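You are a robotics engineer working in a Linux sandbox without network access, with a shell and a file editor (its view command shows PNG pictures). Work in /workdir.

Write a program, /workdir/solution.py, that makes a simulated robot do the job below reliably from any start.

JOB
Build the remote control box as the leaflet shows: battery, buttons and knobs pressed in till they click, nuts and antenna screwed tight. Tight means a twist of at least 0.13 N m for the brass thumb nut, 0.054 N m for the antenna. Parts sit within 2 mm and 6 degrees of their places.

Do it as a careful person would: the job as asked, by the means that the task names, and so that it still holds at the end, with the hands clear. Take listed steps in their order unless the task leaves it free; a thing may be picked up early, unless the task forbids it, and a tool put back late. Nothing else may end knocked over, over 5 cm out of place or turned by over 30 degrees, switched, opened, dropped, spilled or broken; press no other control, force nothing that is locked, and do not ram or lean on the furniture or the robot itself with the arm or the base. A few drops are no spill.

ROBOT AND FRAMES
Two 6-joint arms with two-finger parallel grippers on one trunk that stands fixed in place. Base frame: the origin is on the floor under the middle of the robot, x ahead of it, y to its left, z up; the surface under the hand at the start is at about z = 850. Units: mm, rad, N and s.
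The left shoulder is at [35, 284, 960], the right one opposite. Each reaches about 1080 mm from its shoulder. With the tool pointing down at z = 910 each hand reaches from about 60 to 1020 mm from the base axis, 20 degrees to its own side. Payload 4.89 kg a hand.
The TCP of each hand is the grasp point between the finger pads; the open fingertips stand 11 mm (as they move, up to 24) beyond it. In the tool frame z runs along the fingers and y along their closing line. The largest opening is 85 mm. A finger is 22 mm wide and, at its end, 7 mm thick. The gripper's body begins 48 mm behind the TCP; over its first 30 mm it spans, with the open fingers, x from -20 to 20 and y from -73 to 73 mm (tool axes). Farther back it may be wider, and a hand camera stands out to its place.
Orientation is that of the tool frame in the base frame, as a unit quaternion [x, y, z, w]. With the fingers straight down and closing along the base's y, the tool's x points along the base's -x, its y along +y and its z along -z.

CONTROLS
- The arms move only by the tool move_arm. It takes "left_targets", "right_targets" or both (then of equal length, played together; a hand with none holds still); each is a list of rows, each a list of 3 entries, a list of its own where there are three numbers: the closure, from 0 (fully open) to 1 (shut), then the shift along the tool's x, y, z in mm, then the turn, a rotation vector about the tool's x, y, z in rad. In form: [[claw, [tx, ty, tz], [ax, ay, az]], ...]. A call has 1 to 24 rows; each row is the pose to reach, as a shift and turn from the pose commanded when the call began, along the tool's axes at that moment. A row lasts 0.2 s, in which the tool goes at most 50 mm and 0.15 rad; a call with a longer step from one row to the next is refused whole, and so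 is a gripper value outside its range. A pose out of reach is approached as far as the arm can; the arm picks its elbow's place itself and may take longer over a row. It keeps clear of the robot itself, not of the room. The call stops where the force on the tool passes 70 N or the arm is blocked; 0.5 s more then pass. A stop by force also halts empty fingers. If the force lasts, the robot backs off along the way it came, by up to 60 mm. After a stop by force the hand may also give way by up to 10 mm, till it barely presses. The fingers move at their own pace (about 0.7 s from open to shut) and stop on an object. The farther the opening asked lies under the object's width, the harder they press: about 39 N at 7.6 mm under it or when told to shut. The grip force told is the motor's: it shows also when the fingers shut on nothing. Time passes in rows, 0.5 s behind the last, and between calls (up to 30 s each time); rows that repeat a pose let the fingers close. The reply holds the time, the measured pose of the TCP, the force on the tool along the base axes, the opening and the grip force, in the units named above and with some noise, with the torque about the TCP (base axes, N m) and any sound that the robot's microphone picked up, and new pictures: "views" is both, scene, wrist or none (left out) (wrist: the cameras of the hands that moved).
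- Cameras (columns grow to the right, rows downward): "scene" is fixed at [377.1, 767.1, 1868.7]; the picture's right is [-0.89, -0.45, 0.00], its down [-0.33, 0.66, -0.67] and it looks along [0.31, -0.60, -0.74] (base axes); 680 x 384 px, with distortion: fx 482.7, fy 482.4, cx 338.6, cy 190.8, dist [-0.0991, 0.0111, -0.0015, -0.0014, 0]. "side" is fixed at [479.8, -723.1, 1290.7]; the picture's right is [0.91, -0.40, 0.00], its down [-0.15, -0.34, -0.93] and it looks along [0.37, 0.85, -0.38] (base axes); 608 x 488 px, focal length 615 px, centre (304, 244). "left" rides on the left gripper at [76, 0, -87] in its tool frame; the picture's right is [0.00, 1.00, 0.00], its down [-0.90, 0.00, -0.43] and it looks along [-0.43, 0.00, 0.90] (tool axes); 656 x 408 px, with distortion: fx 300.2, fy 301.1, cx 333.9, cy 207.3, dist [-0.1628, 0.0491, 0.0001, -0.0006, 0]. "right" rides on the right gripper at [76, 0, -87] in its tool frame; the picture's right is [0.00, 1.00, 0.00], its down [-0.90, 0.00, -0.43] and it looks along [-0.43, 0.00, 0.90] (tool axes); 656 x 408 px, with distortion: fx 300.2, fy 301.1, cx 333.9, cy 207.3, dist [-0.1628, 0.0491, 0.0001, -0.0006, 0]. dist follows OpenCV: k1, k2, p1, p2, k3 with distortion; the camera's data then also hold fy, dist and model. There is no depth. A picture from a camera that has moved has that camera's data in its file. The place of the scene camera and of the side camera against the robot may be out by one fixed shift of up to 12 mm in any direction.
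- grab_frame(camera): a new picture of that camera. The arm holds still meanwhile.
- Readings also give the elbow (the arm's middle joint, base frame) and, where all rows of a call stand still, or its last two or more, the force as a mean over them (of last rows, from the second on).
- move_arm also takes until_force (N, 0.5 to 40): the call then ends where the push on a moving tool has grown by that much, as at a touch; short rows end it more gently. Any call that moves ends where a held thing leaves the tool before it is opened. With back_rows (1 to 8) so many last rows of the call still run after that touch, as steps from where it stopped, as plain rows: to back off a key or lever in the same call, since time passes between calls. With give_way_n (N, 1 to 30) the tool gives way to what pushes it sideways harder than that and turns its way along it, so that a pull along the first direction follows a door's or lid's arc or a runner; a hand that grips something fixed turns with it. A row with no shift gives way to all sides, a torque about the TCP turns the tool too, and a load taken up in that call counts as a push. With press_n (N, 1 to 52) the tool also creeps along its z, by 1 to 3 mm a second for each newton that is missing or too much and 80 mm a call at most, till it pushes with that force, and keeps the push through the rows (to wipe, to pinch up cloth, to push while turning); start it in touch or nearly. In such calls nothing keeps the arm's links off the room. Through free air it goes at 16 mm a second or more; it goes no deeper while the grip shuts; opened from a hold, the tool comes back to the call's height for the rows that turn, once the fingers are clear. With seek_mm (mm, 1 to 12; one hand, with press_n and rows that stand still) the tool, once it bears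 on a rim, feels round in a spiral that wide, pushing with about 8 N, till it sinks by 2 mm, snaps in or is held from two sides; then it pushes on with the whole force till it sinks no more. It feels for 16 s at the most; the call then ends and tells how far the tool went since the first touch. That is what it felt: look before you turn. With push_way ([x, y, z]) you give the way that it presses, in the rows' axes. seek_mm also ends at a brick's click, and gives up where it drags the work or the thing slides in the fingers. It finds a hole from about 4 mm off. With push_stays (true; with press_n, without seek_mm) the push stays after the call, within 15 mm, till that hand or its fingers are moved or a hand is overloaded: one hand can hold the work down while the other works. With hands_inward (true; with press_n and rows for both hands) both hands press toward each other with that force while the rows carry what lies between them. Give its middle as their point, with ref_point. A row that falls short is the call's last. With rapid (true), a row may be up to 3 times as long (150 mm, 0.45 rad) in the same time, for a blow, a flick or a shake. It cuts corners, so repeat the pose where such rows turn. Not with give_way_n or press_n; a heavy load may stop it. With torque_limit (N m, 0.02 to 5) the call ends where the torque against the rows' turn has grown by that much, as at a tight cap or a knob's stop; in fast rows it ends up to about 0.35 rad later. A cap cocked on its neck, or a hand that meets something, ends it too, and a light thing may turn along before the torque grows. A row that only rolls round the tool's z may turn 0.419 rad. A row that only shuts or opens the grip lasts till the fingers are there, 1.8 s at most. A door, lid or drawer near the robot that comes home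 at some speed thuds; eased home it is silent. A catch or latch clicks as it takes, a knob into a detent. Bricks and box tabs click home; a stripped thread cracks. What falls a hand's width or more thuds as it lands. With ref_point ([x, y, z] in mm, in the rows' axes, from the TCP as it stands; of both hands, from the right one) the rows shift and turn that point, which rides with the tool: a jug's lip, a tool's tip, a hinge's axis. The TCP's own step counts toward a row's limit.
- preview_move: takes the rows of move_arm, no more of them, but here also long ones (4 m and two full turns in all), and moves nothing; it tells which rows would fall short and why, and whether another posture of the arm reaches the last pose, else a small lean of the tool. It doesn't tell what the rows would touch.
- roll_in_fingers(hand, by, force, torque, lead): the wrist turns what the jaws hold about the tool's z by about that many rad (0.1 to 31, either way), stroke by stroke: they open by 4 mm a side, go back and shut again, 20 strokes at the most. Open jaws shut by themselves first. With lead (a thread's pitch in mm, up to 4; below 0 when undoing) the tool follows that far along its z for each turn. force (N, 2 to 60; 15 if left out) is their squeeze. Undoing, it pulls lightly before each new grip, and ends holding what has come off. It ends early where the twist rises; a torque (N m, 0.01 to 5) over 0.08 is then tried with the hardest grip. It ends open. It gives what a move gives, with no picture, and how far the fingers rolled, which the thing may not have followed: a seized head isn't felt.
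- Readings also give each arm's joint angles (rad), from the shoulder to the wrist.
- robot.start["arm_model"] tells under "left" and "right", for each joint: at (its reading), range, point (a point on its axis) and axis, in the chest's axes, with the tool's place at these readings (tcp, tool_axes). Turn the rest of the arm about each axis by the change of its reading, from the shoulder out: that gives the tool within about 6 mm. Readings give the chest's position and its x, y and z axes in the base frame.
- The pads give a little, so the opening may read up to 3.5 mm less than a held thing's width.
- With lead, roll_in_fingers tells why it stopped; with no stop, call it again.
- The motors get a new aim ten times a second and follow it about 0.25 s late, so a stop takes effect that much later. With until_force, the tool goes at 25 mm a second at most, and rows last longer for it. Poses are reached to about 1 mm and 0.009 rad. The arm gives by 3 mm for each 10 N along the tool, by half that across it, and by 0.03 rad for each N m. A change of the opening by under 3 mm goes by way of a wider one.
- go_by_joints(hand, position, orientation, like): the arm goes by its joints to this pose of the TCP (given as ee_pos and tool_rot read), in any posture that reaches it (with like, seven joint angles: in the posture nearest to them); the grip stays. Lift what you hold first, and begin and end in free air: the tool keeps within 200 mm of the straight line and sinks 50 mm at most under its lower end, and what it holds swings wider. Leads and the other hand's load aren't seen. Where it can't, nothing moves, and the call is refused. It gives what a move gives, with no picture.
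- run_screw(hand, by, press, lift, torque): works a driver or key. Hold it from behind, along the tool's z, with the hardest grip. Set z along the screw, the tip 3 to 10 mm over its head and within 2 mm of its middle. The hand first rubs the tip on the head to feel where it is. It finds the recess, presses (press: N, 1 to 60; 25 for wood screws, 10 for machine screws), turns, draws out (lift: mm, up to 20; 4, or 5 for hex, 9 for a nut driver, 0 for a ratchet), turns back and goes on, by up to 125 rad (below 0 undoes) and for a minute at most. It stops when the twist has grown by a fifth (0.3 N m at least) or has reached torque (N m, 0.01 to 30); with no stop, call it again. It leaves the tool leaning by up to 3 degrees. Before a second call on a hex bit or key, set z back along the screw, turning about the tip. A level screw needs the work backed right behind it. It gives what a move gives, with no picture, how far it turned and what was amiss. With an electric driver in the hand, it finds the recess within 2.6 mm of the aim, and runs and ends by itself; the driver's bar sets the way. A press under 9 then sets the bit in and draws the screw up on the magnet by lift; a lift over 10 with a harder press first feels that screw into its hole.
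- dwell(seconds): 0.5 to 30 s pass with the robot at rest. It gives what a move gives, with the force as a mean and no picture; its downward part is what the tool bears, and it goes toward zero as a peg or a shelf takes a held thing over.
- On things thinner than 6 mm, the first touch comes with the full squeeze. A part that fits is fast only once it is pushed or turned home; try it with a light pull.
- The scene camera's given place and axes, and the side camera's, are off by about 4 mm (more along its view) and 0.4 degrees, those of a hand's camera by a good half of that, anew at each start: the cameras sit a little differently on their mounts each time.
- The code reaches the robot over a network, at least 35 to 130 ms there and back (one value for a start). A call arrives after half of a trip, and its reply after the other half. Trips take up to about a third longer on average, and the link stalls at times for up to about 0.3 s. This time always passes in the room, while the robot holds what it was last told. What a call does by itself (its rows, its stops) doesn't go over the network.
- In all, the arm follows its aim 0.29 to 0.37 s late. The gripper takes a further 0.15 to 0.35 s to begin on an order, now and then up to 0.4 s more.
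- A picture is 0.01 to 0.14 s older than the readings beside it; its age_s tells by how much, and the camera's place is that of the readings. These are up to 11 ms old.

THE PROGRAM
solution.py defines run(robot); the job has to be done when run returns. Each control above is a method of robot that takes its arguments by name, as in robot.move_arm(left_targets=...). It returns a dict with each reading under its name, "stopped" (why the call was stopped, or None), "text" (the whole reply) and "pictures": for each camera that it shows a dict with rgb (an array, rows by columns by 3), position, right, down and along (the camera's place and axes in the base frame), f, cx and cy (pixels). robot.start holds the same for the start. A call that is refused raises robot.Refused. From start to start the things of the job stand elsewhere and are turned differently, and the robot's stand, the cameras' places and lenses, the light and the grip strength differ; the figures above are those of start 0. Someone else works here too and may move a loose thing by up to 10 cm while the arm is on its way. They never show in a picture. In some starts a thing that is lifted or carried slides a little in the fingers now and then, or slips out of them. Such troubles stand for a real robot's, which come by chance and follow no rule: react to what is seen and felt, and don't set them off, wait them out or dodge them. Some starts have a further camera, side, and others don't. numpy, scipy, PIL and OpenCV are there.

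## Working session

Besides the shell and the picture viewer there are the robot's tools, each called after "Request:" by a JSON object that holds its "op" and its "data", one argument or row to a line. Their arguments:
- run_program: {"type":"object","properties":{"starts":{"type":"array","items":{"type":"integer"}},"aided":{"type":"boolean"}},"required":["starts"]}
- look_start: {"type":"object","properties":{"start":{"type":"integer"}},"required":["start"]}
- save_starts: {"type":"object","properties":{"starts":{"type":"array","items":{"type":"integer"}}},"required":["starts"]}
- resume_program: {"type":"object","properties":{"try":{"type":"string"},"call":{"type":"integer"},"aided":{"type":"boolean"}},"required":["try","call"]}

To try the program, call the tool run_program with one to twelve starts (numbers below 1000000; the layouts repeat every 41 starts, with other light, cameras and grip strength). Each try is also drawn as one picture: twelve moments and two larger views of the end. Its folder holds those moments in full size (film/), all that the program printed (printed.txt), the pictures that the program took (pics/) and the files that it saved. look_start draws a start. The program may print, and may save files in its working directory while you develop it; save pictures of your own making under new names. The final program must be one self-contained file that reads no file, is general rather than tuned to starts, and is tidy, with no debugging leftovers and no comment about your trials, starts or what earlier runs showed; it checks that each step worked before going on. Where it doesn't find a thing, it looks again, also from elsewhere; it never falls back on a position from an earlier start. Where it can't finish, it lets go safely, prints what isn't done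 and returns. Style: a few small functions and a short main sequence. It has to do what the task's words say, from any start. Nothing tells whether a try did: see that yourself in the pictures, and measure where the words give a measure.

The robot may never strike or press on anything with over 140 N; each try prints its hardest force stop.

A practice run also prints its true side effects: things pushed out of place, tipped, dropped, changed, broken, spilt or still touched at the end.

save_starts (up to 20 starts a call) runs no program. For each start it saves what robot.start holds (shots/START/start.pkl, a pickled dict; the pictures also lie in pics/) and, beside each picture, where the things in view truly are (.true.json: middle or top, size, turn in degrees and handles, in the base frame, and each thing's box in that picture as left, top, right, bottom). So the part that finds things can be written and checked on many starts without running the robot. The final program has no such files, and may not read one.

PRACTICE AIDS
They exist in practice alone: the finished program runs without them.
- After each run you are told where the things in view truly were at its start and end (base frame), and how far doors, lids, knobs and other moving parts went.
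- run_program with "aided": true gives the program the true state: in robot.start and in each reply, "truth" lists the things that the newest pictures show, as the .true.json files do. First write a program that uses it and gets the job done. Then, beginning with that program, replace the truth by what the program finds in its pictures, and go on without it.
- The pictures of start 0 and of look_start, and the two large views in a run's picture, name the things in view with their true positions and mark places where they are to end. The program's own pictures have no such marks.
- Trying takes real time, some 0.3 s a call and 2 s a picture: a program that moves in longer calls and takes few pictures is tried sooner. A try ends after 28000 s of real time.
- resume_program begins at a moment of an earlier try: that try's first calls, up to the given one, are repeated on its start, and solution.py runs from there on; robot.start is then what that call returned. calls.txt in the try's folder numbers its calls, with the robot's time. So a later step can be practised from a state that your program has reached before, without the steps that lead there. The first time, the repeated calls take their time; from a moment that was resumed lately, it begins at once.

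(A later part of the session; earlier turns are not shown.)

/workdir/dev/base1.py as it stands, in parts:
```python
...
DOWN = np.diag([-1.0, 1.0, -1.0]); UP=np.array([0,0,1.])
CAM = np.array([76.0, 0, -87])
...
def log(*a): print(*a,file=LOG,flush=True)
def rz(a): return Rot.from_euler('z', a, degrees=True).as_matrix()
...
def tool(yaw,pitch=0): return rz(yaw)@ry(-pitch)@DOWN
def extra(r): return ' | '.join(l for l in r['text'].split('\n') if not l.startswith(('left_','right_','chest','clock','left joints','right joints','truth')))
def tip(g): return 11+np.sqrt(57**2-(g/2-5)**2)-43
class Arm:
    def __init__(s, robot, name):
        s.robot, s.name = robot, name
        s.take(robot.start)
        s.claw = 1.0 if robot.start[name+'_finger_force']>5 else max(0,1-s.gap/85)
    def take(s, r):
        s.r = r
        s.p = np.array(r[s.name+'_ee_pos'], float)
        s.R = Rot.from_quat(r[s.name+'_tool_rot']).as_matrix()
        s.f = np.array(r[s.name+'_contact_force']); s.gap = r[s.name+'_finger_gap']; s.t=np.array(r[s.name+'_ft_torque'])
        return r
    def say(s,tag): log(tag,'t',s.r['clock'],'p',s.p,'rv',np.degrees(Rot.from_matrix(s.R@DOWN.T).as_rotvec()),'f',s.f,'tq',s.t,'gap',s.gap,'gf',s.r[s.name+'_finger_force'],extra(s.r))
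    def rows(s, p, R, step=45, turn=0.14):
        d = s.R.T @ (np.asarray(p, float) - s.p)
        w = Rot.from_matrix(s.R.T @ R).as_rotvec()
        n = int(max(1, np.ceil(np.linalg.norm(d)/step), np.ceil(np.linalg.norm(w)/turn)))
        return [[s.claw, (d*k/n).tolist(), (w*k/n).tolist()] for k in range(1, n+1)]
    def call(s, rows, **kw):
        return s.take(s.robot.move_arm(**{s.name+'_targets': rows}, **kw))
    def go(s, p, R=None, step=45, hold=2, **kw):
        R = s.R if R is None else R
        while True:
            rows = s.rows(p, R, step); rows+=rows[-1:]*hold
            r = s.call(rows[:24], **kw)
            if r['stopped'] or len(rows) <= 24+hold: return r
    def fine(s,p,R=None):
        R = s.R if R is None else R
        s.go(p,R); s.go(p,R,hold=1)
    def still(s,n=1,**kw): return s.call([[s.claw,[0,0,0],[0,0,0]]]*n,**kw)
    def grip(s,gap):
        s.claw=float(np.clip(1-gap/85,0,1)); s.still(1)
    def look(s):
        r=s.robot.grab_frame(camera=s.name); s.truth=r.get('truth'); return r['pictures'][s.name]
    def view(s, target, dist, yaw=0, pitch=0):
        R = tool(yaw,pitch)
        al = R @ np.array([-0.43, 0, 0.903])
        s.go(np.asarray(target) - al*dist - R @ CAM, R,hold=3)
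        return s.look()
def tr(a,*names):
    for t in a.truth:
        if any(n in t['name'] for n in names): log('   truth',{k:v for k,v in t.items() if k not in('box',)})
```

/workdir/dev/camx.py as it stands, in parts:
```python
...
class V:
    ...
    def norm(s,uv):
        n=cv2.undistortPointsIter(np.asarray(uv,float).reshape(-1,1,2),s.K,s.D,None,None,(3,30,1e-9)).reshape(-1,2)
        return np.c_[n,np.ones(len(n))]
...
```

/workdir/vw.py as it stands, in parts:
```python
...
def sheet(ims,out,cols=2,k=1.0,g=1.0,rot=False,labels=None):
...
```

```bash
cd /workdir; ls -la --time-style=full-iso runs/*/film.png | tail -4; paste $(ls -d runs/*|tail -2|sed 's/$/\/log.txt/') | sed 's/  */ /g'
```

```text
-rw-r--r-- 1 agent agent 1196842 1970-01-01 00:00:00.000000000 +0000 runs/006_start10/film.png
-rw-r--r-- 1 agent agent 1145121 1970-01-01 00:00:00.000000000 +0000 runs/006_start22/film.png
-rw-r--r-- 1 agent agent 1240989 1970-01-01 00:00:00.000000000 +0000 runs/006_start33/film.png
-rw-r--r-- 1 agent agent 1180878 1970-01-01 00:00:00.000000000 +0000 runs/006_start39/film.png
[0. 0. 0.] 1 err [0. 0. 0.] rv [0. 0. 0.]	[0. 0. 0.] 1 err [0. 0. 0.] rv [0. 0. 0.]
[ 0. 0. -30.] 1 err [ 0.8 -0.7 0.3] rv [0. 0.11 0. ]	[ 0. 0. -30.] 1 err [ 0.2 -1.1 0.9] rv [0. 0. 0.]
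[ 0. 0. -30.] 1 err [ 0.4 -1.5 1.4] rv [0. 0. 0.]	[ 0. 0. -30.] 1 err [ 0. -2.6 0.1] rv [0. 0.11 0. ]
[ 0. 0. -30.] 1 err [ 0.4 -1.3 -0.3] rv [0. 0.11 0. ]	[ 0. 0. -30.] 1 err [-1.2 -2.1 2. ] rv [0. 0. 0.]
[ 0. 0. -3.] 1 err [ 0.3 0. -0.1] rv [0. 0. 0.]	[ 0. 0. -3.] 1 err [-1. -2.2 1.1] rv [0. 0. 0.]
[ 0. 0. -3.] 1 err [0.2 0.2 0. ] rv [0. 0. 0.]	[ 0. 0. -3.] 1 err [-0.9 -2. 1.2] rv [0. 0. 0.]
[ 0. 0. -3.] 1 err [0.2 0. 0.1] rv [0. 0. 0.]	[ 0. 0. -3.] 1 err [-0.3 -0.6 1.1] rv [0. 0. 0.]
[ 0. 0. -3.] 1 err [ 0.4 0. -0.2] rv [0. 0. 0.]	[ 0. 0. -3.] 1 err [-0.4 -0.7 -0.2] rv [0. 0. 0.]
[ 0. 0. -0.5] 1 err [0.4 0. 0.5] rv [0. 0. 0.]	[ 0. 0. -0.5] 1 err [-0.4 -0.7 0.5] rv [0. 0. 0.]
[ 0. 0. -0.5] 1 err [0.4 0.1 0.1] rv [0. 0. 0.]	[ 0. 0. -0.5] 1 err [-0.4 -0.6 0. ] rv [0. 0. 0.]
[ 0. 0. -0.5] 1 err [0.3 0.1 0.8] rv [0. 0. 0.]	[ 0. 0. -0.5] 1 err [-0.4 -0.6 0.5] rv [0. 0. 0.]
[ 0. 0. -0.5] 1 err [0.1 0.1 0.3] rv [0. 0. 0.]	[ 0. 0. -0.5] 1 err [-0.4 -0.6 1. ] rv [0. 0. 0.]
[0.3 0. 0. ] 1 err [-0.2 0.1 0.3] rv [0. 0. 0.]	[0.3 0. 0. ] 1 err [-0.7 -0.6 1. ] rv [0. 0. 0.]
[0.3 0. 0. ] 1 err [-0.5 0.1 0.3] rv [0. 0. 0.]	[0.3 0. 0. ] 1 err [-1.3 0.1 -0.2] rv [0. 0. 0.]
[0.3 0. 0. ] 1 err [-0.1 -0.6 0.1] rv [0. 0. 0.]	[0.3 0. 0. ] 1 err [-0.4 -0.3 0.8] rv [0. 0. 0.]
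[0.3 0. 0. ] 1 err [-0.5 -0.6 0.1] rv [0. 0. 0.]	[0.3 0. 0. ] 1 err [-0.3 1.1 0.8] rv [0. 0. 0.]
[-0.3 0. 0. ] 1 err [-0.2 -0.6 0.1] rv [0. 0. 0.]	[-0.3 0. 0. ] 1 err [-0.6 -0.2 -0.4] rv [0. 0. 0.]
[-0.3 0. 0. ] 1 err [ 0.1 -0.5 0.1] rv [0. 0. 0.]	[-0.3 0. 0. ] 1 err [-0.2 -0.2 -0.3] rv [0. 0. 0.]
[-0.3 0. 0. ] 1 err [ 0.4 -0.6 0.1] rv [0. 0. 0.]	[-0.3 0. 0. ] 1 err [ 0.1 -0.2 -0.3] rv [0. 0. 0.]
[-0.3 0. 0. ] 1 err [0.2 0.1 0.2] rv [0. 0. 0.]	[-0.3 0. 0. ] 1 err [ 0.4 -0.2 -0.3] rv [0. 0. 0.]
[0. 1. 0.] 1 err [ 0. -0.7 -0.8] rv [0. 0. 0.]	[0. 1. 0.] 1 err [-0.4 0.5 -0.1] rv [0. 0. 0.]
[0. 1. 0.] 1 err [ 0.1 -0.3 -0.8] rv [0. 0. 0.]	[0. 1. 0.] 1 err [0. 0.9 0. ] rv [0. 0. 0.]
[0. 1. 0.] 1 err [ 0.6 -0.7 0.1] rv [0. 0. 0.]	[0. 1. 0.] 1 err [ 0. -0.1 0. ] rv [0. 0. 0.]
[0. 1. 0.] 1 err [ 0.1 -0.9 0.2] rv [0. 0. 0.]	[0. 1. 0.] 1 err [-0.4 -0.2 -0.2] rv [0. 0. 0.]
[ 0. 0. 20.] 5 err [ 0.1 -0.8 -0.4] rv [0. 0. 0.]	[ 0. 0. 20.] 5 err [ 0.2 -1. 0.2] rv [0. 0. 0.]
[ 0. 0. -20.] 5 err [-0.1 -0.1 -0.1] rv [0. 0. 0.]	[ 0. 0. -20.] 5 err [-0.3 0.1 1.1] rv [0. 0. 0.]
[ 0. 0. 20.] 5 err [ 0.2 -0.1 -0.4] rv [0. 0. 0.]	[ 0. 0. 20.] 5 err [ 0. -0.4 0.5] rv [0. 0. 0.]
[ 0. 0. -20.] 5 err [0.7 0.6 0. ] rv [0. 0. 0.]	[ 0. 0. -20.] 5 err [ 0.1 -0.3 -0.7] rv [0. 0. 0.]
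[ 0. 0. 20.] 5 err [0.6 0.7 0.7] rv [0. 0. 0.]	[ 0. 0. 20.] 5 err [-0.5 -0.7 0.1] rv [0. 0. 0.]
[ 0. 0. -20.] 5 err [ 0.2 -0.1 -0.2] rv [0. 0. 0.]	[ 0. 0. -20.] 5 err [-0.9 -0.3 0.4] rv [0. 0. 0.]
```

```bash
cd /workdir; ls runs/005_start33/pics/*.png | tr '\n' ' '; python3 - <<'E'
import cv2,vw,glob
fs=sorted(glob.glob('runs/005_start33/pics/*_right.png'))[1:]+sorted(glob.glob('runs/005_start33/pics/*_left.png'))[4:]
vw.sheet([cv2.imread(f)[:,:,::-1][130:408,184:484] for f in fs[:6]],'v/a.png',3,1.7,0.7,True)
E
```

```text
runs/005_start33/pics/000_left.png runs/005_start33/pics/000_right.png runs/005_start33/pics/000_scene.png runs/005_start33/pics/000_side.png runs/005_start33/pics/042_right.png runs/005_start33/pics/047_right.png runs/005_start33/pics/074_right.png runs/005_start33/pics/078_right.png runs/005_start33/pics/087_left.png runs/005_start33/pics/089_left.png runs/005_start33/pics/093_left.png runs/005_start33/pics/095_left.png runs/005_start33/pics/099_left.png 
```

View /workdir/v/a.png

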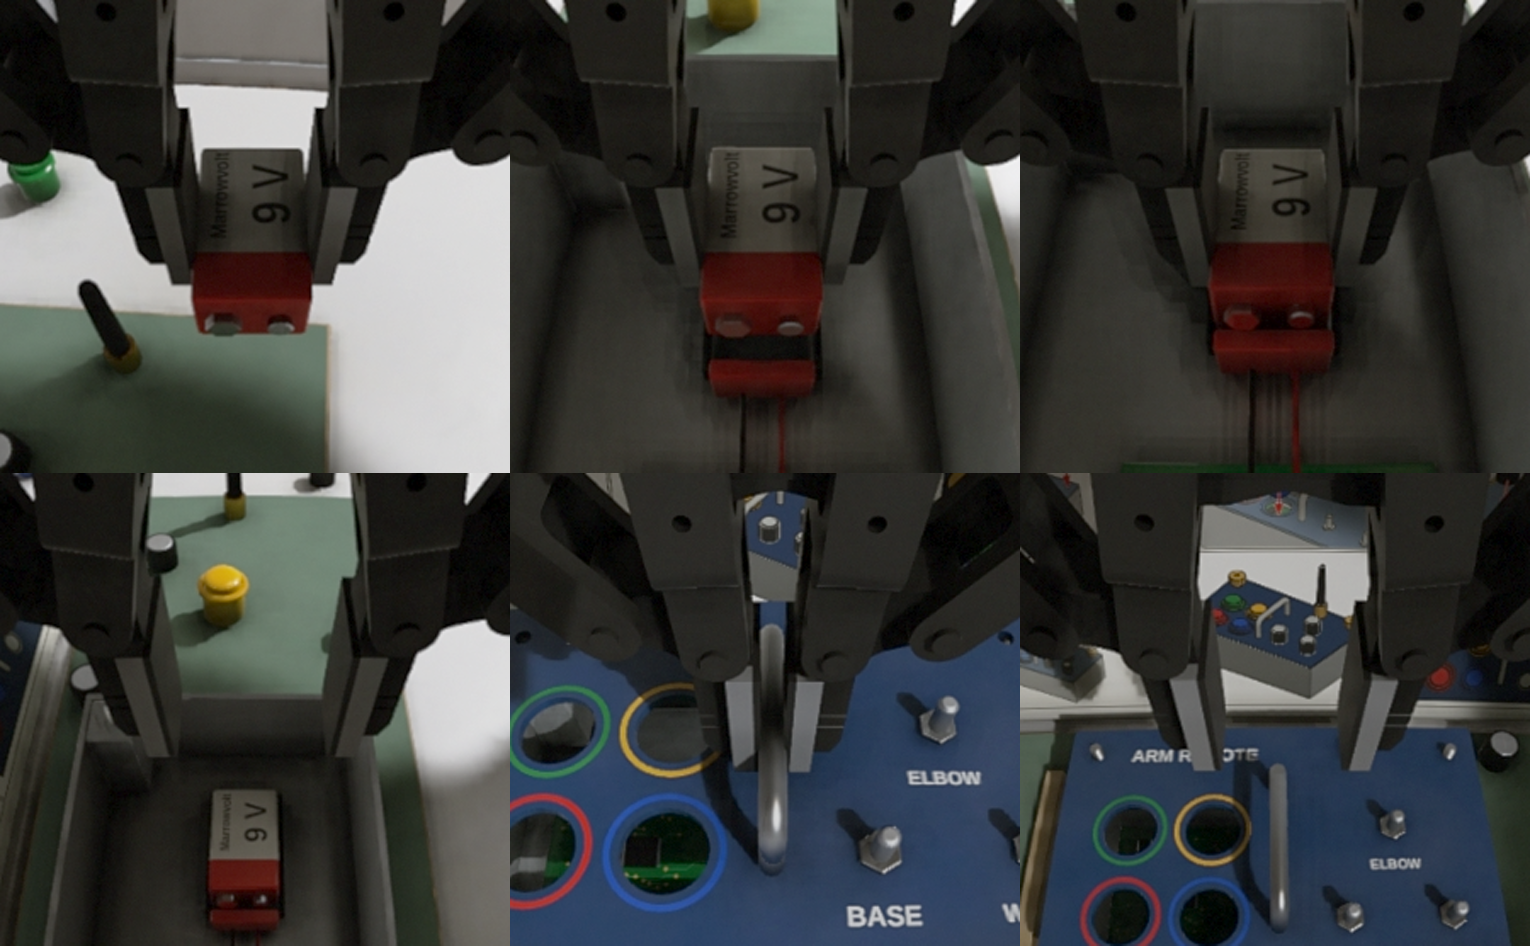

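```bash
cd /workdir; python3 - <<'E'
s=open('dev/base1.py').read()
a=s.index('class Arm'); b=s.index('def tr(')
s=s[:a]+'''class Arm:
    def __init__(s, robot, name):
        s.robot, s.name = robot, name
        s.take(robot.start); s.sync()
        s.claw = 1.0 if robot.start[name+'_finger_force']>5 else max(0,1-s.gap/85)
    def sync(s): s.cp,s.cR=s.p.copy(),s.R.copy()
    def take(s, r):
        s.r = r
        s.p = np.array(r[s.name+'_ee_pos'], float)
        s.R = Rot.from_quat(r[s.name+'_tool_rot']).as_matrix()
        s.f = np.array(r[s.name+'_contact_force']); s.gap = r[s.name+'_finger_gap']; s.t=np.array(r[s.name+'_ft_torque'])
        return r
    def say(s,tag): log(tag,'t',s.r['clock'],'p',s.p,'rv',np.degrees(Rot.from_matrix(s.R@DOWN.T).as_rotvec()).round(1),'f',s.f,'tq',s.t,'gap',s.gap,s.r[s.name+'_finger_force'],extra(s.r).replace('the force on the tool changed by as much as was asked; the commanded pose now lies on the row\\'s line, as far along as the tool got','FORCE'))
    def call(s, rows, **kw):
        return s.take(s.robot.move_arm(**{s.name+'_targets': rows}, **kw))
    def go(s, p, R=None, step=45, turn=0.14, hold=0, **kw):
        R = s.cR if R is None else R
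        while True:
            d = s.cR.T @ (np.asarray(p, float) - s.cp); w = Rot.from_matrix(s.cR.T @ R).as_rotvec()
            n = int(max(1, np.ceil(np.linalg.norm(d)/step), np.ceil(np.linalg.norm(w)/turn))); m=min(n,24)
            rows=[[s.claw, (d*k/n).tolist(), (w*k/n).tolist()] for k in range(1, m+1)]
            r = s.call((rows+rows[-1:]*hold)[:24], **kw)
            if r['stopped']: s.sync(); return r
            s.cp=s.cp+s.cR@d*m/n; s.cR=s.cR@Rot.from_rotvec(w*m/n).as_matrix()
            if m==n: return r
    def fine(s,p,R=None):
        s.go(p,R)
        for i in range(4):
            e=p-s.p
            if np.hypot(*e[:2])<0.45: break
            s.go(s.cp+0.7*e)
    def still(s,n=1,**kw): return s.call([[s.claw,[0,0,0],[0,0,0]]]*n,**kw)
    def grip(s,gap):
        s.claw=float(np.clip(1-gap/85,0,1)); s.still(1)
    def look(s):
        r=s.robot.grab_frame(camera=s.name); s.truth=r.get('truth'); return r['pictures'][s.name]
    def view(s, target, dist, yaw=0, pitch=0):
        R = tool(yaw,pitch)
        al = R @ np.array([-0.43, 0, 0.903])
        s.go(np.asarray(target) - al*dist - R @ CAM, R,hold=1)
        return s.look()
    def pick(s,p,R,opening):
        p=np.array(p,float); s.claw=1-opening/85
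        s.go([s.cp[0],s.cp[1],max(s.cp[2],990)]); s.go([p[0],p[1],990],R); s.fine(p+15*UP); s.go(p); s.grip(0); s.say('gripped'); s.go([p[0],p[1],990])
    def profile(s,dz,n,fmax):
        for i in range(n):
            s.go(s.cp-dz*UP); s.say(' ')
            if s.f[2]>fmax: break
def tr(a,*names,near=None):
    a.look()
    for t in a.truth:
        if any(n in t['name'] for n in names) and (near is None or np.linalg.norm(np.array(t['centre'][:2])-near[:2])<25): log('   truth',t['name'],t['centre'],t['yaw'],t['tilt'],t['foot_top_z'])
'''
open('dev/base1.py','w').write(s)
E
cat dev/base1.py - > solution.py <<'E'
def run(robot):
    L, R = Arm(robot,'left'), Arm(robot,'right')
    C=np.array([578,70,0.]); M=rz(-90)
    R.pick([520,-202,888],tool(-86),45)
    T=C+M@[40,-8,0]
    R.go(T+990*UP,tool(-90)); R.fine(T+902*UP); R.say('over')
    R.profile(2,14,30); tr(R,'nine')
    R.grip(34); R.go(T+1000*UP)
    R.go([500,-200,1100],DOWN)
    H=np.array([578,278,0.])+M@[0,-5,0]
    L.pick(H+910*UP,DOWN,30)
    H2=H-[0,210,0]
    L.go(H2+990*UP); L.fine(H2+956*UP)
    L.go(H2+935*UP,step=3,until_force=5); L.say('down')
    L.grip(30); L.go(H2+1020*UP); tr(L,'panel')
    L.go([450,400,1150],DOWN)
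    # nut
    R.pick([511,-101,859+24+2],DOWN,35)
    T=C+M@[82,43,0]
    R.go(T+990*UP); R.fine(T+948*UP); tr(R,'nut',near=T)
    R.profile(2,10,8); tr(R,'nut',near=T)
    R.take(robot.roll_in_fingers(hand='right',by=6.28,lead=1.0,torque=0.16)); R.say('roll'); R.sync(); tr(R,'nut',near=T)
E
```

```text
(no output)
```

Request:
{"op": "run_program", "data": {
  "starts": [33],
  "aided": true
}}

```text
start 33: the program ran to its end; ended at 102 s after 83 calls; force stops 2, the hardest at 94 N; side effects: remote case is still touched; pressed on the robot itself with the arm or base; picture: runs/007_start33/film.png
truly, at the start (base frame, mm): front panel middle [578.0, 280.0, 884.0], turned -90.0 degrees; nine-volt battery middle [520.0, -202.0, 868.0], turned -86.0 degrees; brass thumb nut middle [511.0, -101.0, 865.0], turned 137.0 degrees; brass thumb nut middle [809.0, -228.0, 856.0], turned 47.0 degrees; green push button middle [654.0, -322.0, 864.0], turned 131.0 degrees; yellow push button middle [584.0, -118.0, 873.0], turned 145.0 degrees; red push button middle [721.0, -176.0, 864.0], turned -117.0 degrees; blue push button middle [747.0, -298.0, 864.0], turned -25.0 degrees; encoder knob middle [624.0, -164.0, 867.0], turned 94.0 degrees; encoder knob middle [516.0, -274.0, 858.0], turned -159.0 degrees; encoder knob middle [650.0, -59.0, 867.0], turned -130.0 degrees; antenna middle [580.0, -215.0, 892.0], turned -90.0 degrees; control case middle [578.0, 70.0, 886.0], turned -90.0 degrees; green project board middle [578.0, 70.0, 861.0], turned -90.0 degrees; remote control leaflet middle [778.0, 70.0, 983.0], turned -90.0 degrees; battery pack middle [591.0, 462.0, 896.0], turned -90.0 degrees
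truly, at the end (base frame, mm): front panel middle [578.0, 280.0, 884.0], turned -90.0 degrees; nine-volt battery middle [565.0, 10.0, 879.0], turned -95.0 degrees; brass thumb nut middle [507.0, -109.0, 865.0], turned 121.0 degrees; brass thumb nut middle [809.0, -228.0, 856.0], turned 47.0 degrees; green push button middle [654.0, -322.0, 864.0], turned 131.0 degrees; yellow push button middle [584.0, -118.0, 873.0], turned 145.0 degrees; red push button middle [721.0, -176.0, 864.0], turned -117.0 degrees; blue push button middle [747.0, -298.0, 864.0], turned -25.0 degrees; encoder knob middle [624.0, -164.0, 867.0], turned 94.0 degrees; encoder knob middle [516.0, -274.0, 858.0], turned -159.0 degrees; encoder knob middle [650.0, -59.0, 867.0], turned -130.0 degrees; antenna middle [580.0, -215.0, 892.0], turned -90.0 degrees; control case middle [578.0, 70.0, 886.0], turned -90.0 degrees; green project board middle [578.0, 70.0, 861.0], turned -90.0 degrees; remote control leaflet middle [778.0, 70.0, 983.0], turned -90.0 degrees; second-lowest-row far-right drawer middle [968.0, -79.0, 950.0], slid to 0.0 (shut 0.0, open 118.0)
truly, parts that move: fifth-lowest-row sixth-from-left drawer slides from 0 (shut) to 118 (open) mm: 0 at the start, 0 to 0 on the way, 0 at the end; fifth-lowest-row seventh-from-left drawer slides from 0 (shut) to 118 (open) mm: 0 at the start, 0 to 0 on the way, 0 at the end; sweep button slides from 0 (shut) to 3 (open) mm: -0 at the start, -0 to -0 on the way, -0 at the end; servo tester switch turns from -12 (shut) to 12 (open) degrees: -12 at the start, -12 to -12 on the way, -12 at the end; servo horn turns from -92 (shut) to 92 (open) degrees: -0 at the start, -0 to -0 on the way, -0 at the end; third-lowest-row far-right drawer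 slides from 0 (shut) to 118 (open) mm: 0 at the start, 0 to 0 on the way, 0 at the end; second-lowest-row far-right drawer slides from 0 (shut) to 118 (open) mm: 0 at the start, 0 to 0 on the way, 0 at the end
```

```bash
cd /workdir; d=$(ls -d runs/*|tail -1); cat $d/log.txt| sed 's/  */ /g'; tail -22 $d/calls.txt | tr '\n' ';'
```

```text
gripped t 9.2 p [ 520.9 -201.5 887.5] rv [ 0. 0. -85.9] f [0.4 0.6 0.7] tq [ 0.01 -0.02 0. ] gap 26.8 29.0 
over t 17.1 p [565.4 12.6 985.5] rv [ 0. -0.1 -89.8] f [-1.1 -0.3 0.3] tq [0.01 0.03 0.01] gap 26.8 28.9 right hand out of reach, approached as far as the arm can: row 1 (row 1: the arm would meet the other arm; short by 30.0 mm and 0.0 rad)
 t 18.0 p [565.3 12.6 984.5] rv [ 0. -0.1 -89.8] f [-1.1 0.1 -0.8] tq [ 0. 0.03 -0.01] gap 26.8 29.0 
 t 18.9 p [565.2 12.3 983.5] rv [ 0. -0.1 -89.8] f [-0.7 0.5 -0.9] tq [-0.04 0.01 0.01] gap 26.8 28.6 
 t 19.9 p [566. 11.8 981.1] rv [ 0. -0.1 -89.8] f [-0.5 -0.3 -0.9] tq [-0.01 0. 0.01] gap 26.8 28.7 
 t 20.8 p [565.9 11.9 981.2] rv [ 0. -0.1 -89.8] f [-0.4 -0.6 -0.6] tq [-0.04 -0.01 0.02] gap 26.8 28.7 
 t 21.7 p [565.9 12. 980. ] rv [ 0. -0.1 -89.8] f [-0.3 0.1 -0.2] tq [-0.01 -0.01 0. ] gap 26.8 29.5 
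 t 22.8 p [565.9 12. 980.1] rv [ 0. -0.1 -89.8] f [-0.1 0.1 -0.7] tq [-0.03 -0.05 0.03] gap 26.8 28.8 
 t 23.8 p [565.9 12. 980.1] rv [ 0. -0.1 -89.8] f [ 0.7 0.3 -0.6] tq [ 0. 0.02 -0.01] gap 26.8 29.0 
 t 24.7 p [565.9 11.9 978.1] rv [ 0. -0.1 -89.8] f [-0.2 0. -0.6] tq [ 0. -0.02 0. ] gap 26.8 28.6 
 t 25.6 p [565.2 11.1 975.9] rv [ 0. -0.1 -89.8] f [ 0.3 0.4 -0.7] tq [-0.01 -0.01 -0.01] gap 26.8 29.1 
 t 26.5 p [565.2 11.2 975.8] rv [ 0. -0.1 -89.8] f [-0.1 -0.7 -0.4] tq [0.02 0.01 0. ] gap 26.3 28.8 
 t 27.4 p [565.2 11.2 975.8] rv [ 0. -0.1 -89.8] f [-0.9 -0.2 -0.3] tq [-0.04 0. 0.01] gap 26.3 28.9 
 t 28.4 p [565.2 11.2 975.8] rv [ 0. -0.1 -89.8] f [-0.2 -0.1 -0.7] tq [-0.03 0.02 0. ] gap 26.3 29.3 
 t 29.3 p [565.2 11.2 975.8] rv [ 0. -0.1 -89.8] f [ 0.2 0. -1.1] tq [-0.01 0. 0.03] gap 26.3 28.9 
 t 30.2 p [565.2 11.2 975.8] rv [ 0. -0.1 -89.8] f [-0.6 0.5 -0.1] tq [ 0. -0.01 0.02] gap 26.3 28.9 
 truth nine-volt battery [565.0, 10.0, 956.0] -89.0 0 [947.0, 965.0]
gripped t 45.4 p [554.9 285.9 929.1] rv [6.3 5. 3.1] f [ 0.9 -0.5 0.3] tq [-0.01 -0.01 -0.01] gap 0.0 23.7 hardest press of base, trunk or arm so far: 221 N | stops so far: 3, the hardest at 94 N
down t 68.1 p [544.2 332.3 986.4] rv [6.2 5. 3.1] f [ 0.4 0.1 -0.3] tq [0. 0.04 0.06] gap 0.0 23.6 hardest press of base, trunk or arm so far: 221 N | stops so far: 3, the hardest at 94 N
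 truth front panel [578.0, 280.0, 884.0] -90.0 0 [864.0, 903.0]
gripped t 84.1 p [ 526. -108.2 889.5] rv [-3.6 -3.7 0.1] f [ 0. -0.5 0. ] tq [-0.07 0.01 0.01] gap 0.0 22.6 hardest press of base, trunk or arm so far: 221 N | stops so far: 3, the hardest at 94 N
 t 92.6 p [621.5 -11.8 946.6] rv [-3.6 -3.7 0.1] f [-0.6 -0.3 0. ] tq [ 0. 0. -0.02] gap 0.0 22.9 hardest press of base, trunk or arm so far: 221 N | stops so far: 3, the hardest at 94 N
 t 93.5 p [622.1 -12.5 944.9] rv [-3.6 -3.7 0.1] f [ 0.2 -0.1 -0.8] tq [0. 0. 0.01] gap 0.0 23.6 hardest press of base, trunk or arm so far: 221 N | stops so far: 3, the hardest at 94 N
 t 94.4 p [621.9 -12.4 943.2] rv [-3.6 -3.7 0.1] f [ 0.8 -0.6 0.2] tq [-0.01 0.01 -0.01] gap 0.0 23.8 hardest press of base, trunk or arm so far: 221 N | stops so far: 3, the hardest at 94 N
 t 95.3 p [621.9 -12.4 941.2] rv [-3.6 -3.7 0.1] f [-0.3 0.4 0. ] tq [-0.02 0. 0.01] gap 0.0 23.8 hardest press of base, trunk or arm so far: 221 N | stops so far: 3, the hardest at 94 N
 t 96.3 p [622.7 -13.3 939.2] rv [-3.6 -3.7 0.1] f [ 0.1 -0.4 0.2] tq [-0.02 0.03 0.02] gap 0.0 23.2 hardest press of base, trunk or arm so far: 221 N | stops so far: 3, the hardest at 94 N
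 t 97.2 p [622.6 -13.3 937.5] rv [-3.6 -3.7 0.1] f [-0.3 0.3 1.9] tq [0. 0.04 0.04] gap 0.0 23.4 hardest press of base, trunk or arm so far: 221 N | stops so far: 3, the hardest at 94 N
 t 98.1 p [622.6 -13.3 937.5] rv [-3.6 -3.7 0.1] f [-0.9 -0.3 4. ] tq [ 0.01 0.03 -0.03] gap 0.0 23.4 hardest press of base, trunk or arm so far: 221 N | stops so far: 3, the hardest at 94 N
 t 99.0 p [622.6 -13.3 937.4] rv [-3.6 -3.8 0.1] f [-1. -1.7 7.8] tq [0. 0.03 0.01] gap 0.0 23.2 hardest press of base, trunk or arm so far: 221 N | stops so far: 3, the hardest at 94 N
 t 100.0 p [622.6 -13.3 937.4] rv [-3.4 -3.8 0.1] f [-1.3 -2.2 12.4] tq [ 0.02 0.05 -0.02] gap 0.0 22.7 hardest press of base, trunk or arm so far: 221 N | stops so far: 3, the hardest at 94 N
roll t 102.2 p [622.3 -13.6 937.5] rv [-3.6 -3.7 0.1] f [-0.4 -0.4 -0.2] tq [-0.02 -0.01 -0.01] gap 0.0 23.4 hardest press of base, trunk or arm so far: 221 N | stops so far: 3, the hardest at 94 N | fingers rolled: 0.0 | strokes: 0 | stopped: the jaws are shut, and hold nothing
62 82.6 s move_arm;63 84.1 s move_arm;64 85.4 s move_arm;65 87.0 s move_arm;66 87.9 s move_arm;67 88.8 s move_arm;68 89.7 s move_arm;69 90.7 s move_arm;70 91.6 s move_arm;71 91.6 s grab_frame;72 92.6 s move_arm;73 93.5 s move_arm;74 94.4 s move_arm;75 95.3 s move_arm;76 96.3 s move_arm;77 97.2 s move_arm;78 98.1 s move_arm;79 99.0 s move_arm;80 100.0 s move_arm;81 100.0 s grab_frame;82 102.2 s roll_in_fingers;83 102.3 s grab_frame;
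```

View /workdir/runs/007_start33/film.png

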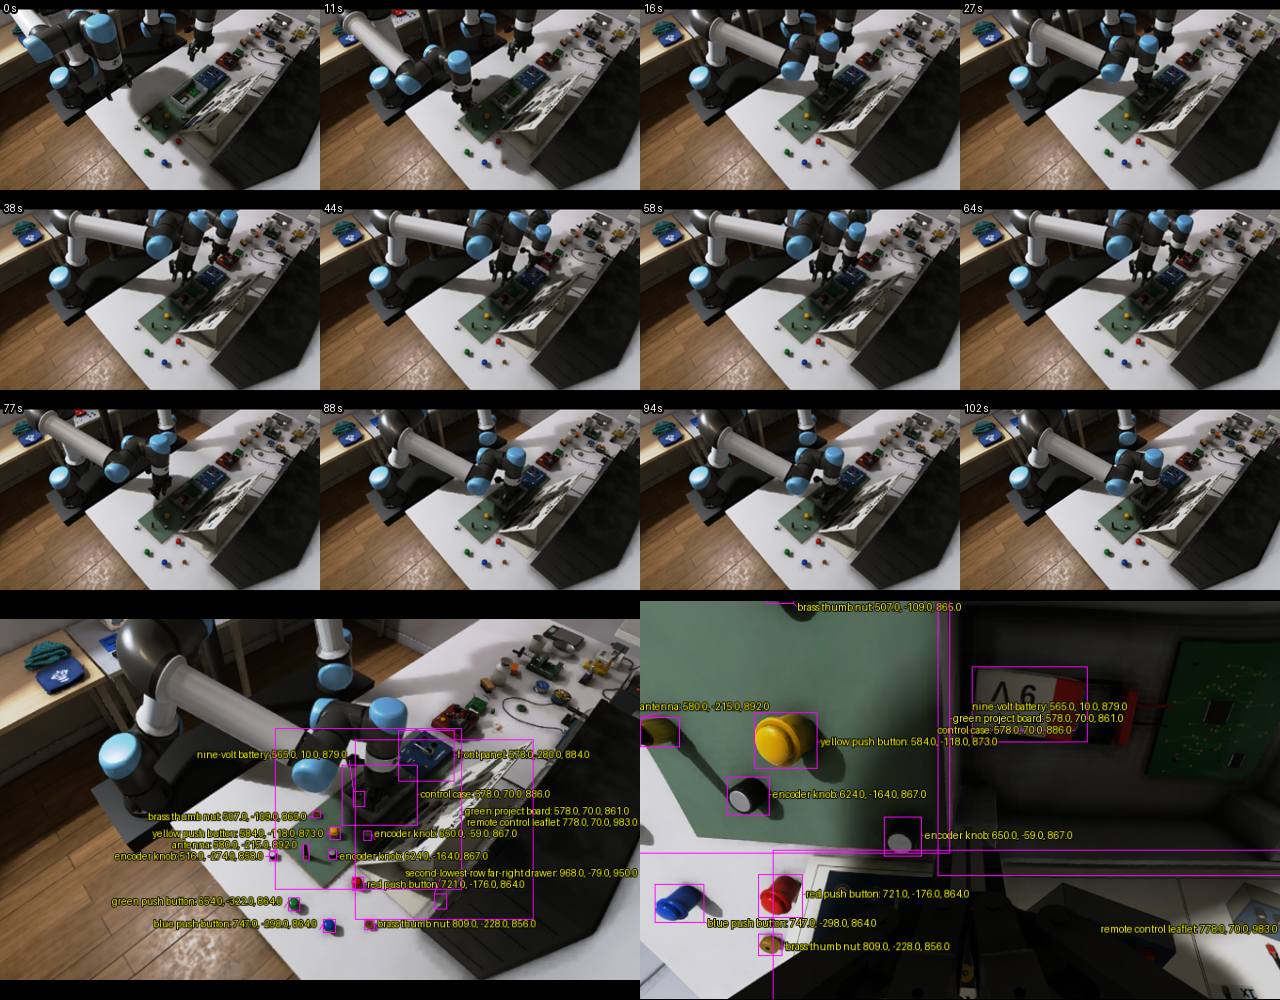

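```bash
cd /workdir; sed -n 26,50p runs/007_start33/calls.txt | tr '\n' ';'; ls runs/007_start33/film
```

```text
26 29.3 s move_arm;27 30.2 s move_arm;28 30.3 s grab_frame;29 31.6 s move_arm;30 33.1 s move_arm;31 34.5 s move_arm;32 36.4 s move_arm;33 38.4 s move_arm;34 39.5 s move_arm;35 40.4 s move_arm;36 41.4 s move_arm;37 42.3 s move_arm;38 43.2 s move_arm;39 44.1 s move_arm;40 45.4 s move_arm;41 46.6 s move_arm;42 48.1 s move_arm;43 49.0 s move_arm;44 49.9 s move_arm;45 50.8 s move_arm;46 51.8 s move_arm;47 52.7 s move_arm;48 58.2 s move_arm;49 63.7 s move_arm;50 68.1 s move_arm;00_0s.png
01_11s.png
02_16s.png
03_27s.png
04_38s.png
05_44s.png
06_58s.png
07_64s.png
08_77s.png
09_88s.png
10_94s.png
11_102s.png
```

```bash
cd /workdir; python3 - <<'E'
s=open('dev/base1.py').read()
s=s.replace("            if r['stopped']: s.sync(); return r\n","            if 'out of reach' in r['text']: s.say('SHORT'); raise RuntimeError('short')\n            if r['stopped']: s.sync(); return r\n")
open('dev/base1.py','w').write(s)
s=open('solution.py').read(); s=s[s.index('def run('):]
s=s.replace("    R.pick([520","    L.go([450,480,1150],DOWN)\n    R.pick([520").replace("R.go([500,-200,1100],DOWN)","R.go([450,-450,1100],DOWN)").replace("L.go([450,400,1150],DOWN)","L.go([450,480,1150],DOWN)")
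open('solution.py','w').write(open('dev/base1.py').read()+s)
E
```

```text
(no output)
```

Request:
{"op": "run_program", "data": {
  "starts": [33],
  "aided": true
}}

```text
start 33: the program ran to its end; ended at 88 s after 75 calls; force stops 0; side effects: none; picture: runs/008_start33/film.png
truly, at the start (base frame, mm): front panel middle [578.0, 280.0, 884.0], turned -90.0 degrees; nine-volt battery middle [520.0, -202.0, 868.0], turned -86.0 degrees; brass thumb nut middle [511.0, -101.0, 865.0], turned 137.0 degrees; brass thumb nut middle [809.0, -228.0, 856.0], turned 47.0 degrees; green push button middle [654.0, -322.0, 864.0], turned 131.0 degrees; yellow push button middle [584.0, -118.0, 873.0], turned 145.0 degrees; red push button middle [721.0, -176.0, 864.0], turned -117.0 degrees; blue push button middle [747.0, -298.0, 864.0], turned -25.0 degrees; encoder knob middle [624.0, -164.0, 867.0], turned 94.0 degrees; encoder knob middle [516.0, -274.0, 858.0], turned -159.0 degrees; encoder knob middle [650.0, -59.0, 867.0], turned -130.0 degrees; antenna middle [580.0, -215.0, 892.0], turned -90.0 degrees; control case middle [578.0, 70.0, 886.0], turned -90.0 degrees; green project board middle [578.0, 70.0, 861.0], turned -90.0 degrees; remote control leaflet middle [778.0, 70.0, 983.0], turned -90.0 degrees; battery pack middle [591.0, 462.0, 896.0], turned -90.0 degrees
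truly, at the end (base frame, mm): front panel middle [577.0, 70.0, 916.0], turned -90.0 degrees; nine-volt battery middle [570.0, 30.0, 874.0], turned -90.0 degrees; brass thumb nut middle [542.0, -144.0, 865.0], turned 136.0 degrees; brass thumb nut middle [809.0, -228.0, 856.0], turned 47.0 degrees; green push button middle [654.0, -322.0, 864.0], turned 131.0 degrees; yellow push button middle [584.0, -118.0, 873.0], turned 145.0 degrees; red push button middle [721.0, -176.0, 864.0], turned -117.0 degrees; blue push button middle [747.0, -298.0, 864.0], turned -25.0 degrees; encoder knob middle [624.0, -164.0, 867.0], turned 94.0 degrees; encoder knob middle [516.0, -274.0, 858.0], turned -159.0 degrees; encoder knob middle [650.0, -59.0, 867.0], turned -130.0 degrees; antenna middle [580.0, -215.0, 892.0], turned -90.0 degrees; control case middle [578.0, 70.0, 886.0], turned -90.0 degrees; green project board middle [578.0, 70.0, 861.0], turned -90.0 degrees; remote control leaflet middle [778.0, 70.0, 983.0], turned -90.0 degrees; servo tester switch middle [537.0, 494.0, 882.0], turned to -12.0 degrees (shut -12.0, open 12.0)
truly, parts that move: servo horn turns from -92 (shut) to 92 (open) degrees: -0 at the start, -0 to -0 on the way, -0 at the end; sweep button slides from 0 (shut) to 3 (open) mm: -0 at the start, -0 to -0 on the way, -0 at the end; servo tester switch turns from -12 (shut) to 12 (open) degrees: -12 at the start, -12 to -12 on the way, -12 at the end; servo angle dial turns from -90 (shut) to 90 (open) degrees: -0 at the start, -0 to -0 on the way, -0 at the end; fifth-lowest-row fifth-from-left drawer slides from 0 (shut) to 118 (open) mm: 0 at the start, 0 to 0 on the way, 0 at the end
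```

```bash
cd /workdir; d=$(ls -d runs/*|tail -1); cat $d/log.txt| sed 's/  */ /g'; tail -22 $d/calls.txt | tr '\n' ';'
```

```text
gripped t 12.0 p [ 520.8 -202.3 887.1] rv [ -0.1 0. -85.9] f [-0.2 0.3 -0.7] tq [-0.03 -0.02 0. ] gap 26.5 29.0 
over t 17.4 p [570. 30. 902.1] rv [ 0.3 -0.1 -89.8] f [-0.2 0.7 -0.9] tq [ 0.02 0. -0.01] gap 26.5 28.4 
 t 18.4 p [569.6 30.5 900.1] rv [ 0.3 -0.1 -89.8] f [ 0. 0.8 -0.1] tq [-0.01 -0.04 0. ] gap 26.5 28.6 
 t 19.3 p [570. 30. 898.] rv [ 0.3 -0.1 -89.8] f [ 0.7 -2. 1.1] tq [-0.03 -0.05 0. ] gap 26.5 28.9 
 t 20.3 p [569.8 29.9 897. ] rv [ 0.3 -0.1 -89.8] f [ 0.9 -2.2 2.9] tq [-0.02 -0.03 -0.02] gap 26.5 29.0 
 t 21.2 p [569.9 29.8 896.2] rv [ 0.3 -0.1 -89.8] f [-0.5 -1.8 4.7] tq [0.01 0. 0.01] gap 26.5 28.4 
 t 22.1 p [570. 29.9 895.1] rv [ 0.4 -0.1 -89.8] f [-0.6 0.2 6.3] tq [0. 0. 0.] gap 26.5 28.5 
 t 23.1 p [569.9 30. 894.3] rv [ 0.4 -0.3 -89.8] f [-0.2 -2. 8.6] tq [-0.05 -0.03 -0.02] gap 26.5 29.2 
 t 24.0 p [569.9 30.1 893.7] rv [ 0.3 -0.1 -89.8] f [-1.4 -1.5 13.4] tq [-0.06 0.11 -0.01] gap 26.5 28.8 
 t 24.9 p [569.9 30.1 893.7] rv [ 0.3 -0.1 -89.8] f [-0.5 -3.4 14.7] tq [-0.11 0.12 0. ] gap 26.5 28.9 
 t 25.9 p [569.9 30.2 893.6] rv [ 0.3 -0.1 -89.8] f [-1.3 -3.8 19.1] tq [-0.14 0.16 0.02] gap 26.5 28.7 
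 t 26.8 p [570. 30.1 893.6] rv [ 0.3 -0.1 -89.8] f [-4.3 -3.4 25.2] tq [-0.09 0.22 0.01] gap 26.5 28.6 
 t 27.7 p [570. 30.1 893.6] rv [ 0.3 -0.1 -89.8] f [-5. -4.6 29.4] tq [-0.14 0.28 0.04] gap 26.5 28.5 
 t 28.6 p [570. 30.2 893.5] rv [ 0.3 -0.1 -89.8] f [-4.1 -6.1 32.2] tq [-0.19 0.3 0.02] gap 26.5 28.4 
 truth nine-volt battery [570.0, 30.0, 874.0] -90.0 0 [865.0, 883.0]
gripped t 46.2 p [573.4 277.9 909.6] rv [0. 0. 0.] f [ 1.3 -0.5 0. ] tq [-0.02 0.03 0.01] gap 6.1 28.7 
down t 55.9 p [572.9 67.7 941.6] rv [0. 0. 0.] f [ 0.3 -0.4 -3.1] tq [-0.01 -0.03 -0.01] gap 6.1 27.7 stopped in row 8 (left hand): FORCE
 truth front panel [577.0, 70.0, 916.0] -90.0 0 [896.0, 935.0]
gripped t 71.6 p [ 514.7 -100.2 884.9] rv [ 0. -0.1 0. ] f [-0.5 -0.5 0.1] tq [ 0.01 -0.01 0.01] gap 0.1 20.5 
 t 80.1 p [621.2 -12.8 945.5] rv [0. 0. 0.] f [ 0.3 0.2 -1.3] tq [ 0.01 -0.01 0.02] gap 0.1 20.1 
 t 81.0 p [621.2 -12.5 942.5] rv [0. 0. 0.] f [-0.6 0. 0.1] tq [-0.03 -0.05 0.01] gap 0.1 20.5 
 t 81.9 p [621.2 -12.7 941.6] rv [ 0. -0.1 0. ] f [-0.3 0.1 0. ] tq [-0.01 -0.03 -0.03] gap 0.1 20.8 
 t 82.9 p [620.6 -11.8 938.7] rv [ 0. -0.1 0. ] f [0.8 0.6 0.6] tq [ 0.04 -0.03 0. ] gap 0.1 21.1 
 t 83.8 p [620.8 -12. 937.2] rv [ 0. -0.1 0. ] f [-0.8 -1. 2.4] tq [ 0.01 -0.04 -0.02] gap 0.1 20.6 
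 t 84.7 p [620.8 -12. 937.1] rv [ 0. -0.1 0. ] f [-0.5 -0.4 4.7] tq [-0.03 0.01 0.01] gap 0.1 19.1 
 t 85.6 p [620.8 -12. 937.1] rv [ 0. -0.2 0. ] f [-1.1 -0.9 8.4] tq [0.01 0.02 0.01] gap 0.1 18.0 
roll t 87.9 p [620.5 -12.3 937.2] rv [0. 0. 0.] f [0.2 0. 0.4] tq [ 0.02 0.01 -0.03] gap 0.1 20.0 fingers rolled: 0.0 | strokes: 0 | stopped: the jaws are shut, and hold nothing
54 68.5 s move_arm;55 69.4 s move_arm;56 70.3 s move_arm;57 71.6 s move_arm;58 73.0 s move_arm;59 74.5 s move_arm;60 75.4 s move_arm;61 76.3 s move_arm;62 77.2 s move_arm;63 78.2 s move_arm;64 79.1 s move_arm;65 79.1 s grab_frame;66 80.1 s move_arm;67 81.0 s move_arm;68 81.9 s move_arm;69 82.9 s move_arm;70 83.8 s move_arm;71 84.7 s move_arm;72 85.6 s move_arm;73 85.7 s grab_frame;74 87.9 s roll_in_fingers;75 88.0 s grab_frame;
```

```bash
cd /workdir; sed -n 48,56p runs/008_start33/calls.txt | tr '\n' ';'; python3 - <<'E'
s=open('dev/base1.py').read()
s=s.replace("            s.go(s.cp+0.7*e)\n","            s.go(s.cp+0.7*e)\n        log('  fine bias',s.cp-p,i); s.cp=np.array(p,float)\n")
s=s.replace("    def profile(","""    def pickn(s,name,near,h,R,opening):
        s.claw=1-opening/85; s.go([s.cp[0],s.cp[1],max(s.cp[2],990)])
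        t=None
        for i in range(3):
            s.go([near[0],near[1],960],R); s.look()
            t=min([t for t in s.truth if name in t['name']],key=lambda t:np.hypot(*(np.array(t['centre'][:2])-near)))
            if np.hypot(*(np.array(t['centre'][:2])-near))<3: break
            near=np.array(t['centre'][:2])
        p=np.array([*t['centre'][:2],t['foot_top_z'][0]+h]); s.fine(p+15*UP); s.go(p); s.grip(0); s.say('gripped'); s.go([p[0],p[1],990])
    def profile(""")
open('dev/base1.py','w').write(s)
E
cat dev/base1.py - > solution.py <<'E'
def run(robot):
    L, R = Arm(robot,'left'), Arm(robot,'right')
    C=np.array([578,70,0.]); M=rz(-90)
    R.pickn('nut',[542,-144],26,DOWN,35)
    T=C+M@[82,43,0]
    R.go(T+990*UP); R.fine(T+950*UP); tr(R,'nut',near=T)
    R.profile(2,10,6); tr(R,'nut',near=T)
    for i in range(3):
        R.take(robot.roll_in_fingers(hand='right',by=6.28,lead=1.0,torque=0.16)); R.say('roll'); R.sync(); tr(R,'nut',near=T)
    R.claw=1-R.gap/85
    R.pickn('yellow',[584,-118],24+15,DOWN,42)
    T=C+M@[-26,6,0]
    R.go(T+990*UP); R.fine(T+952*UP); tr(R,'yellow')
    R.profile(2,14,15); tr(R,'yellow')
    R.grip(36); R.go(T+965*UP); tr(R,'yellow'); R.grip(3); R.go(T+946*UP); R.profile(2,12,35); tr(R,'yellow')
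    R.pickn('knob',[624,-164],24+4,DOWN,35)
    T=C+M@[51,6,0]
    R.go(T+990*UP); R.fine(T+956*UP); tr(R,'knob',near=T)
    R.profile(2,16,30); tr(R,'knob',near=T)
    R.grip(30); R.go(T+975*UP); tr(R,'knob',near=T)
    R.pickn('antenna',[580,-215],24+4,DOWN,35)
    T=C+M@[36,43,0]
    R.go(T+990*UP); R.fine(T+954*UP); tr(R,'antenna')
    R.profile(2,10,6); tr(R,'antenna')
    for i in range(3):
        R.take(robot.roll_in_fingers(hand='right',by=6.28,lead=1.0,torque=0.07)); R.say('roll'); R.sync(); tr(R,'antenna')
E
```

```text
48 61.1 s move_arm;49 62.0 s move_arm;50 64.6 s move_arm;51 65.7 s move_arm;52 66.6 s move_arm;53 67.5 s move_arm;54 68.5 s move_arm;55 69.4 s move_arm;56 70.3 s move_arm;
```

Request:
{"op": "resume_program", "data": {
  "try": "008_start33",
  "call": 51,
  "aided": true
}}

```text
start 33: the program ran to its end; ended at 305 s after 129 calls; force stops 0; side effects: none; picture: runs/009_start33/film.png
truly, at the start (base frame, mm): front panel middle [578.0, 280.0, 884.0], turned -90.0 degrees; nine-volt battery middle [520.0, -202.0, 868.0], turned -86.0 degrees; brass thumb nut middle [511.0, -101.0, 865.0], turned 137.0 degrees; brass thumb nut middle [809.0, -228.0, 856.0], turned 47.0 degrees; green push button middle [654.0, -322.0, 864.0], turned 131.0 degrees; yellow push button middle [584.0, -118.0, 873.0], turned 145.0 degrees; red push button middle [721.0, -176.0, 864.0], turned -117.0 degrees; blue push button middle [747.0, -298.0, 864.0], turned -25.0 degrees; encoder knob middle [624.0, -164.0, 867.0], turned 94.0 degrees; encoder knob middle [516.0, -274.0, 858.0], turned -159.0 degrees; encoder knob middle [650.0, -59.0, 867.0], turned -130.0 degrees; antenna middle [580.0, -215.0, 892.0], turned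 -90.0 degrees; control case middle [578.0, 70.0, 886.0], turned -90.0 degrees; green project board middle [578.0, 70.0, 861.0], turned -90.0 degrees; remote control leaflet middle [778.0, 70.0, 983.0], turned -90.0 degrees; battery pack middle [591.0, 462.0, 896.0], turned -90.0 degrees
truly, at the end (base frame, mm): front panel middle [572.0, 66.0, 920.0], turned -87.0 degrees; nine-volt battery middle [570.0, 30.0, 874.0], turned -90.0 degrees; brass thumb nut middle [622.0, -12.0, 916.0], turned 142.0 degrees; brass thumb nut middle [809.0, -228.0, 856.0], turned 47.0 degrees; green push button middle [654.0, -322.0, 864.0], turned 131.0 degrees; yellow push button middle [577.0, 93.0, 908.0], turned 150.0 degrees; red push button middle [721.0, -176.0, 864.0], turned -117.0 degrees; blue push button middle [747.0, -298.0, 864.0], turned -25.0 degrees; encoder knob middle [595.0, 11.0, 920.0], turned 91.0 degrees; encoder knob middle [516.0, -274.0, 858.0], turned -159.0 degrees; encoder knob middle [650.0, -59.0, 867.0], turned -130.0 degrees; antenna middle [665.0, 19.0, 864.0], turned 153.0 degrees; control case middle [578.0, 70.0, 886.0], turned -90.0 degrees; green project board middle [578.0, 70.0, 861.0], turned -90.0 degrees; remote control leaflet middle [778.0, 70.0, 983.0], turned -90.0 degrees; servo horn middle [599.0, 528.0, 921.0], turned to -0.0 degrees (shut -92.0, open 92.0)
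truly, parts that move: servo horn turns from -92 (shut) to 92 (open) degrees: -0 at the start, -0 to -0 on the way, -0 at the end; sweep button slides from 0 (shut) to 3 (open) mm: -0 at the start, -0 to -0 on the way, -0 at the end; servo tester switch turns from -12 (shut) to 12 (open) degrees: -12 at the start, -12 to -12 on the way, -12 at the end; servo angle dial turns from -90 (shut) to 90 (open) degrees: -0 at the start, -0 to -0 on the way, -0 at the end; fifth-lowest-row fifth-from-left drawer slides from 0 (shut) to 118 (open) mm: 0 at the start, 0 to 0 on the way, 0 at the end
```

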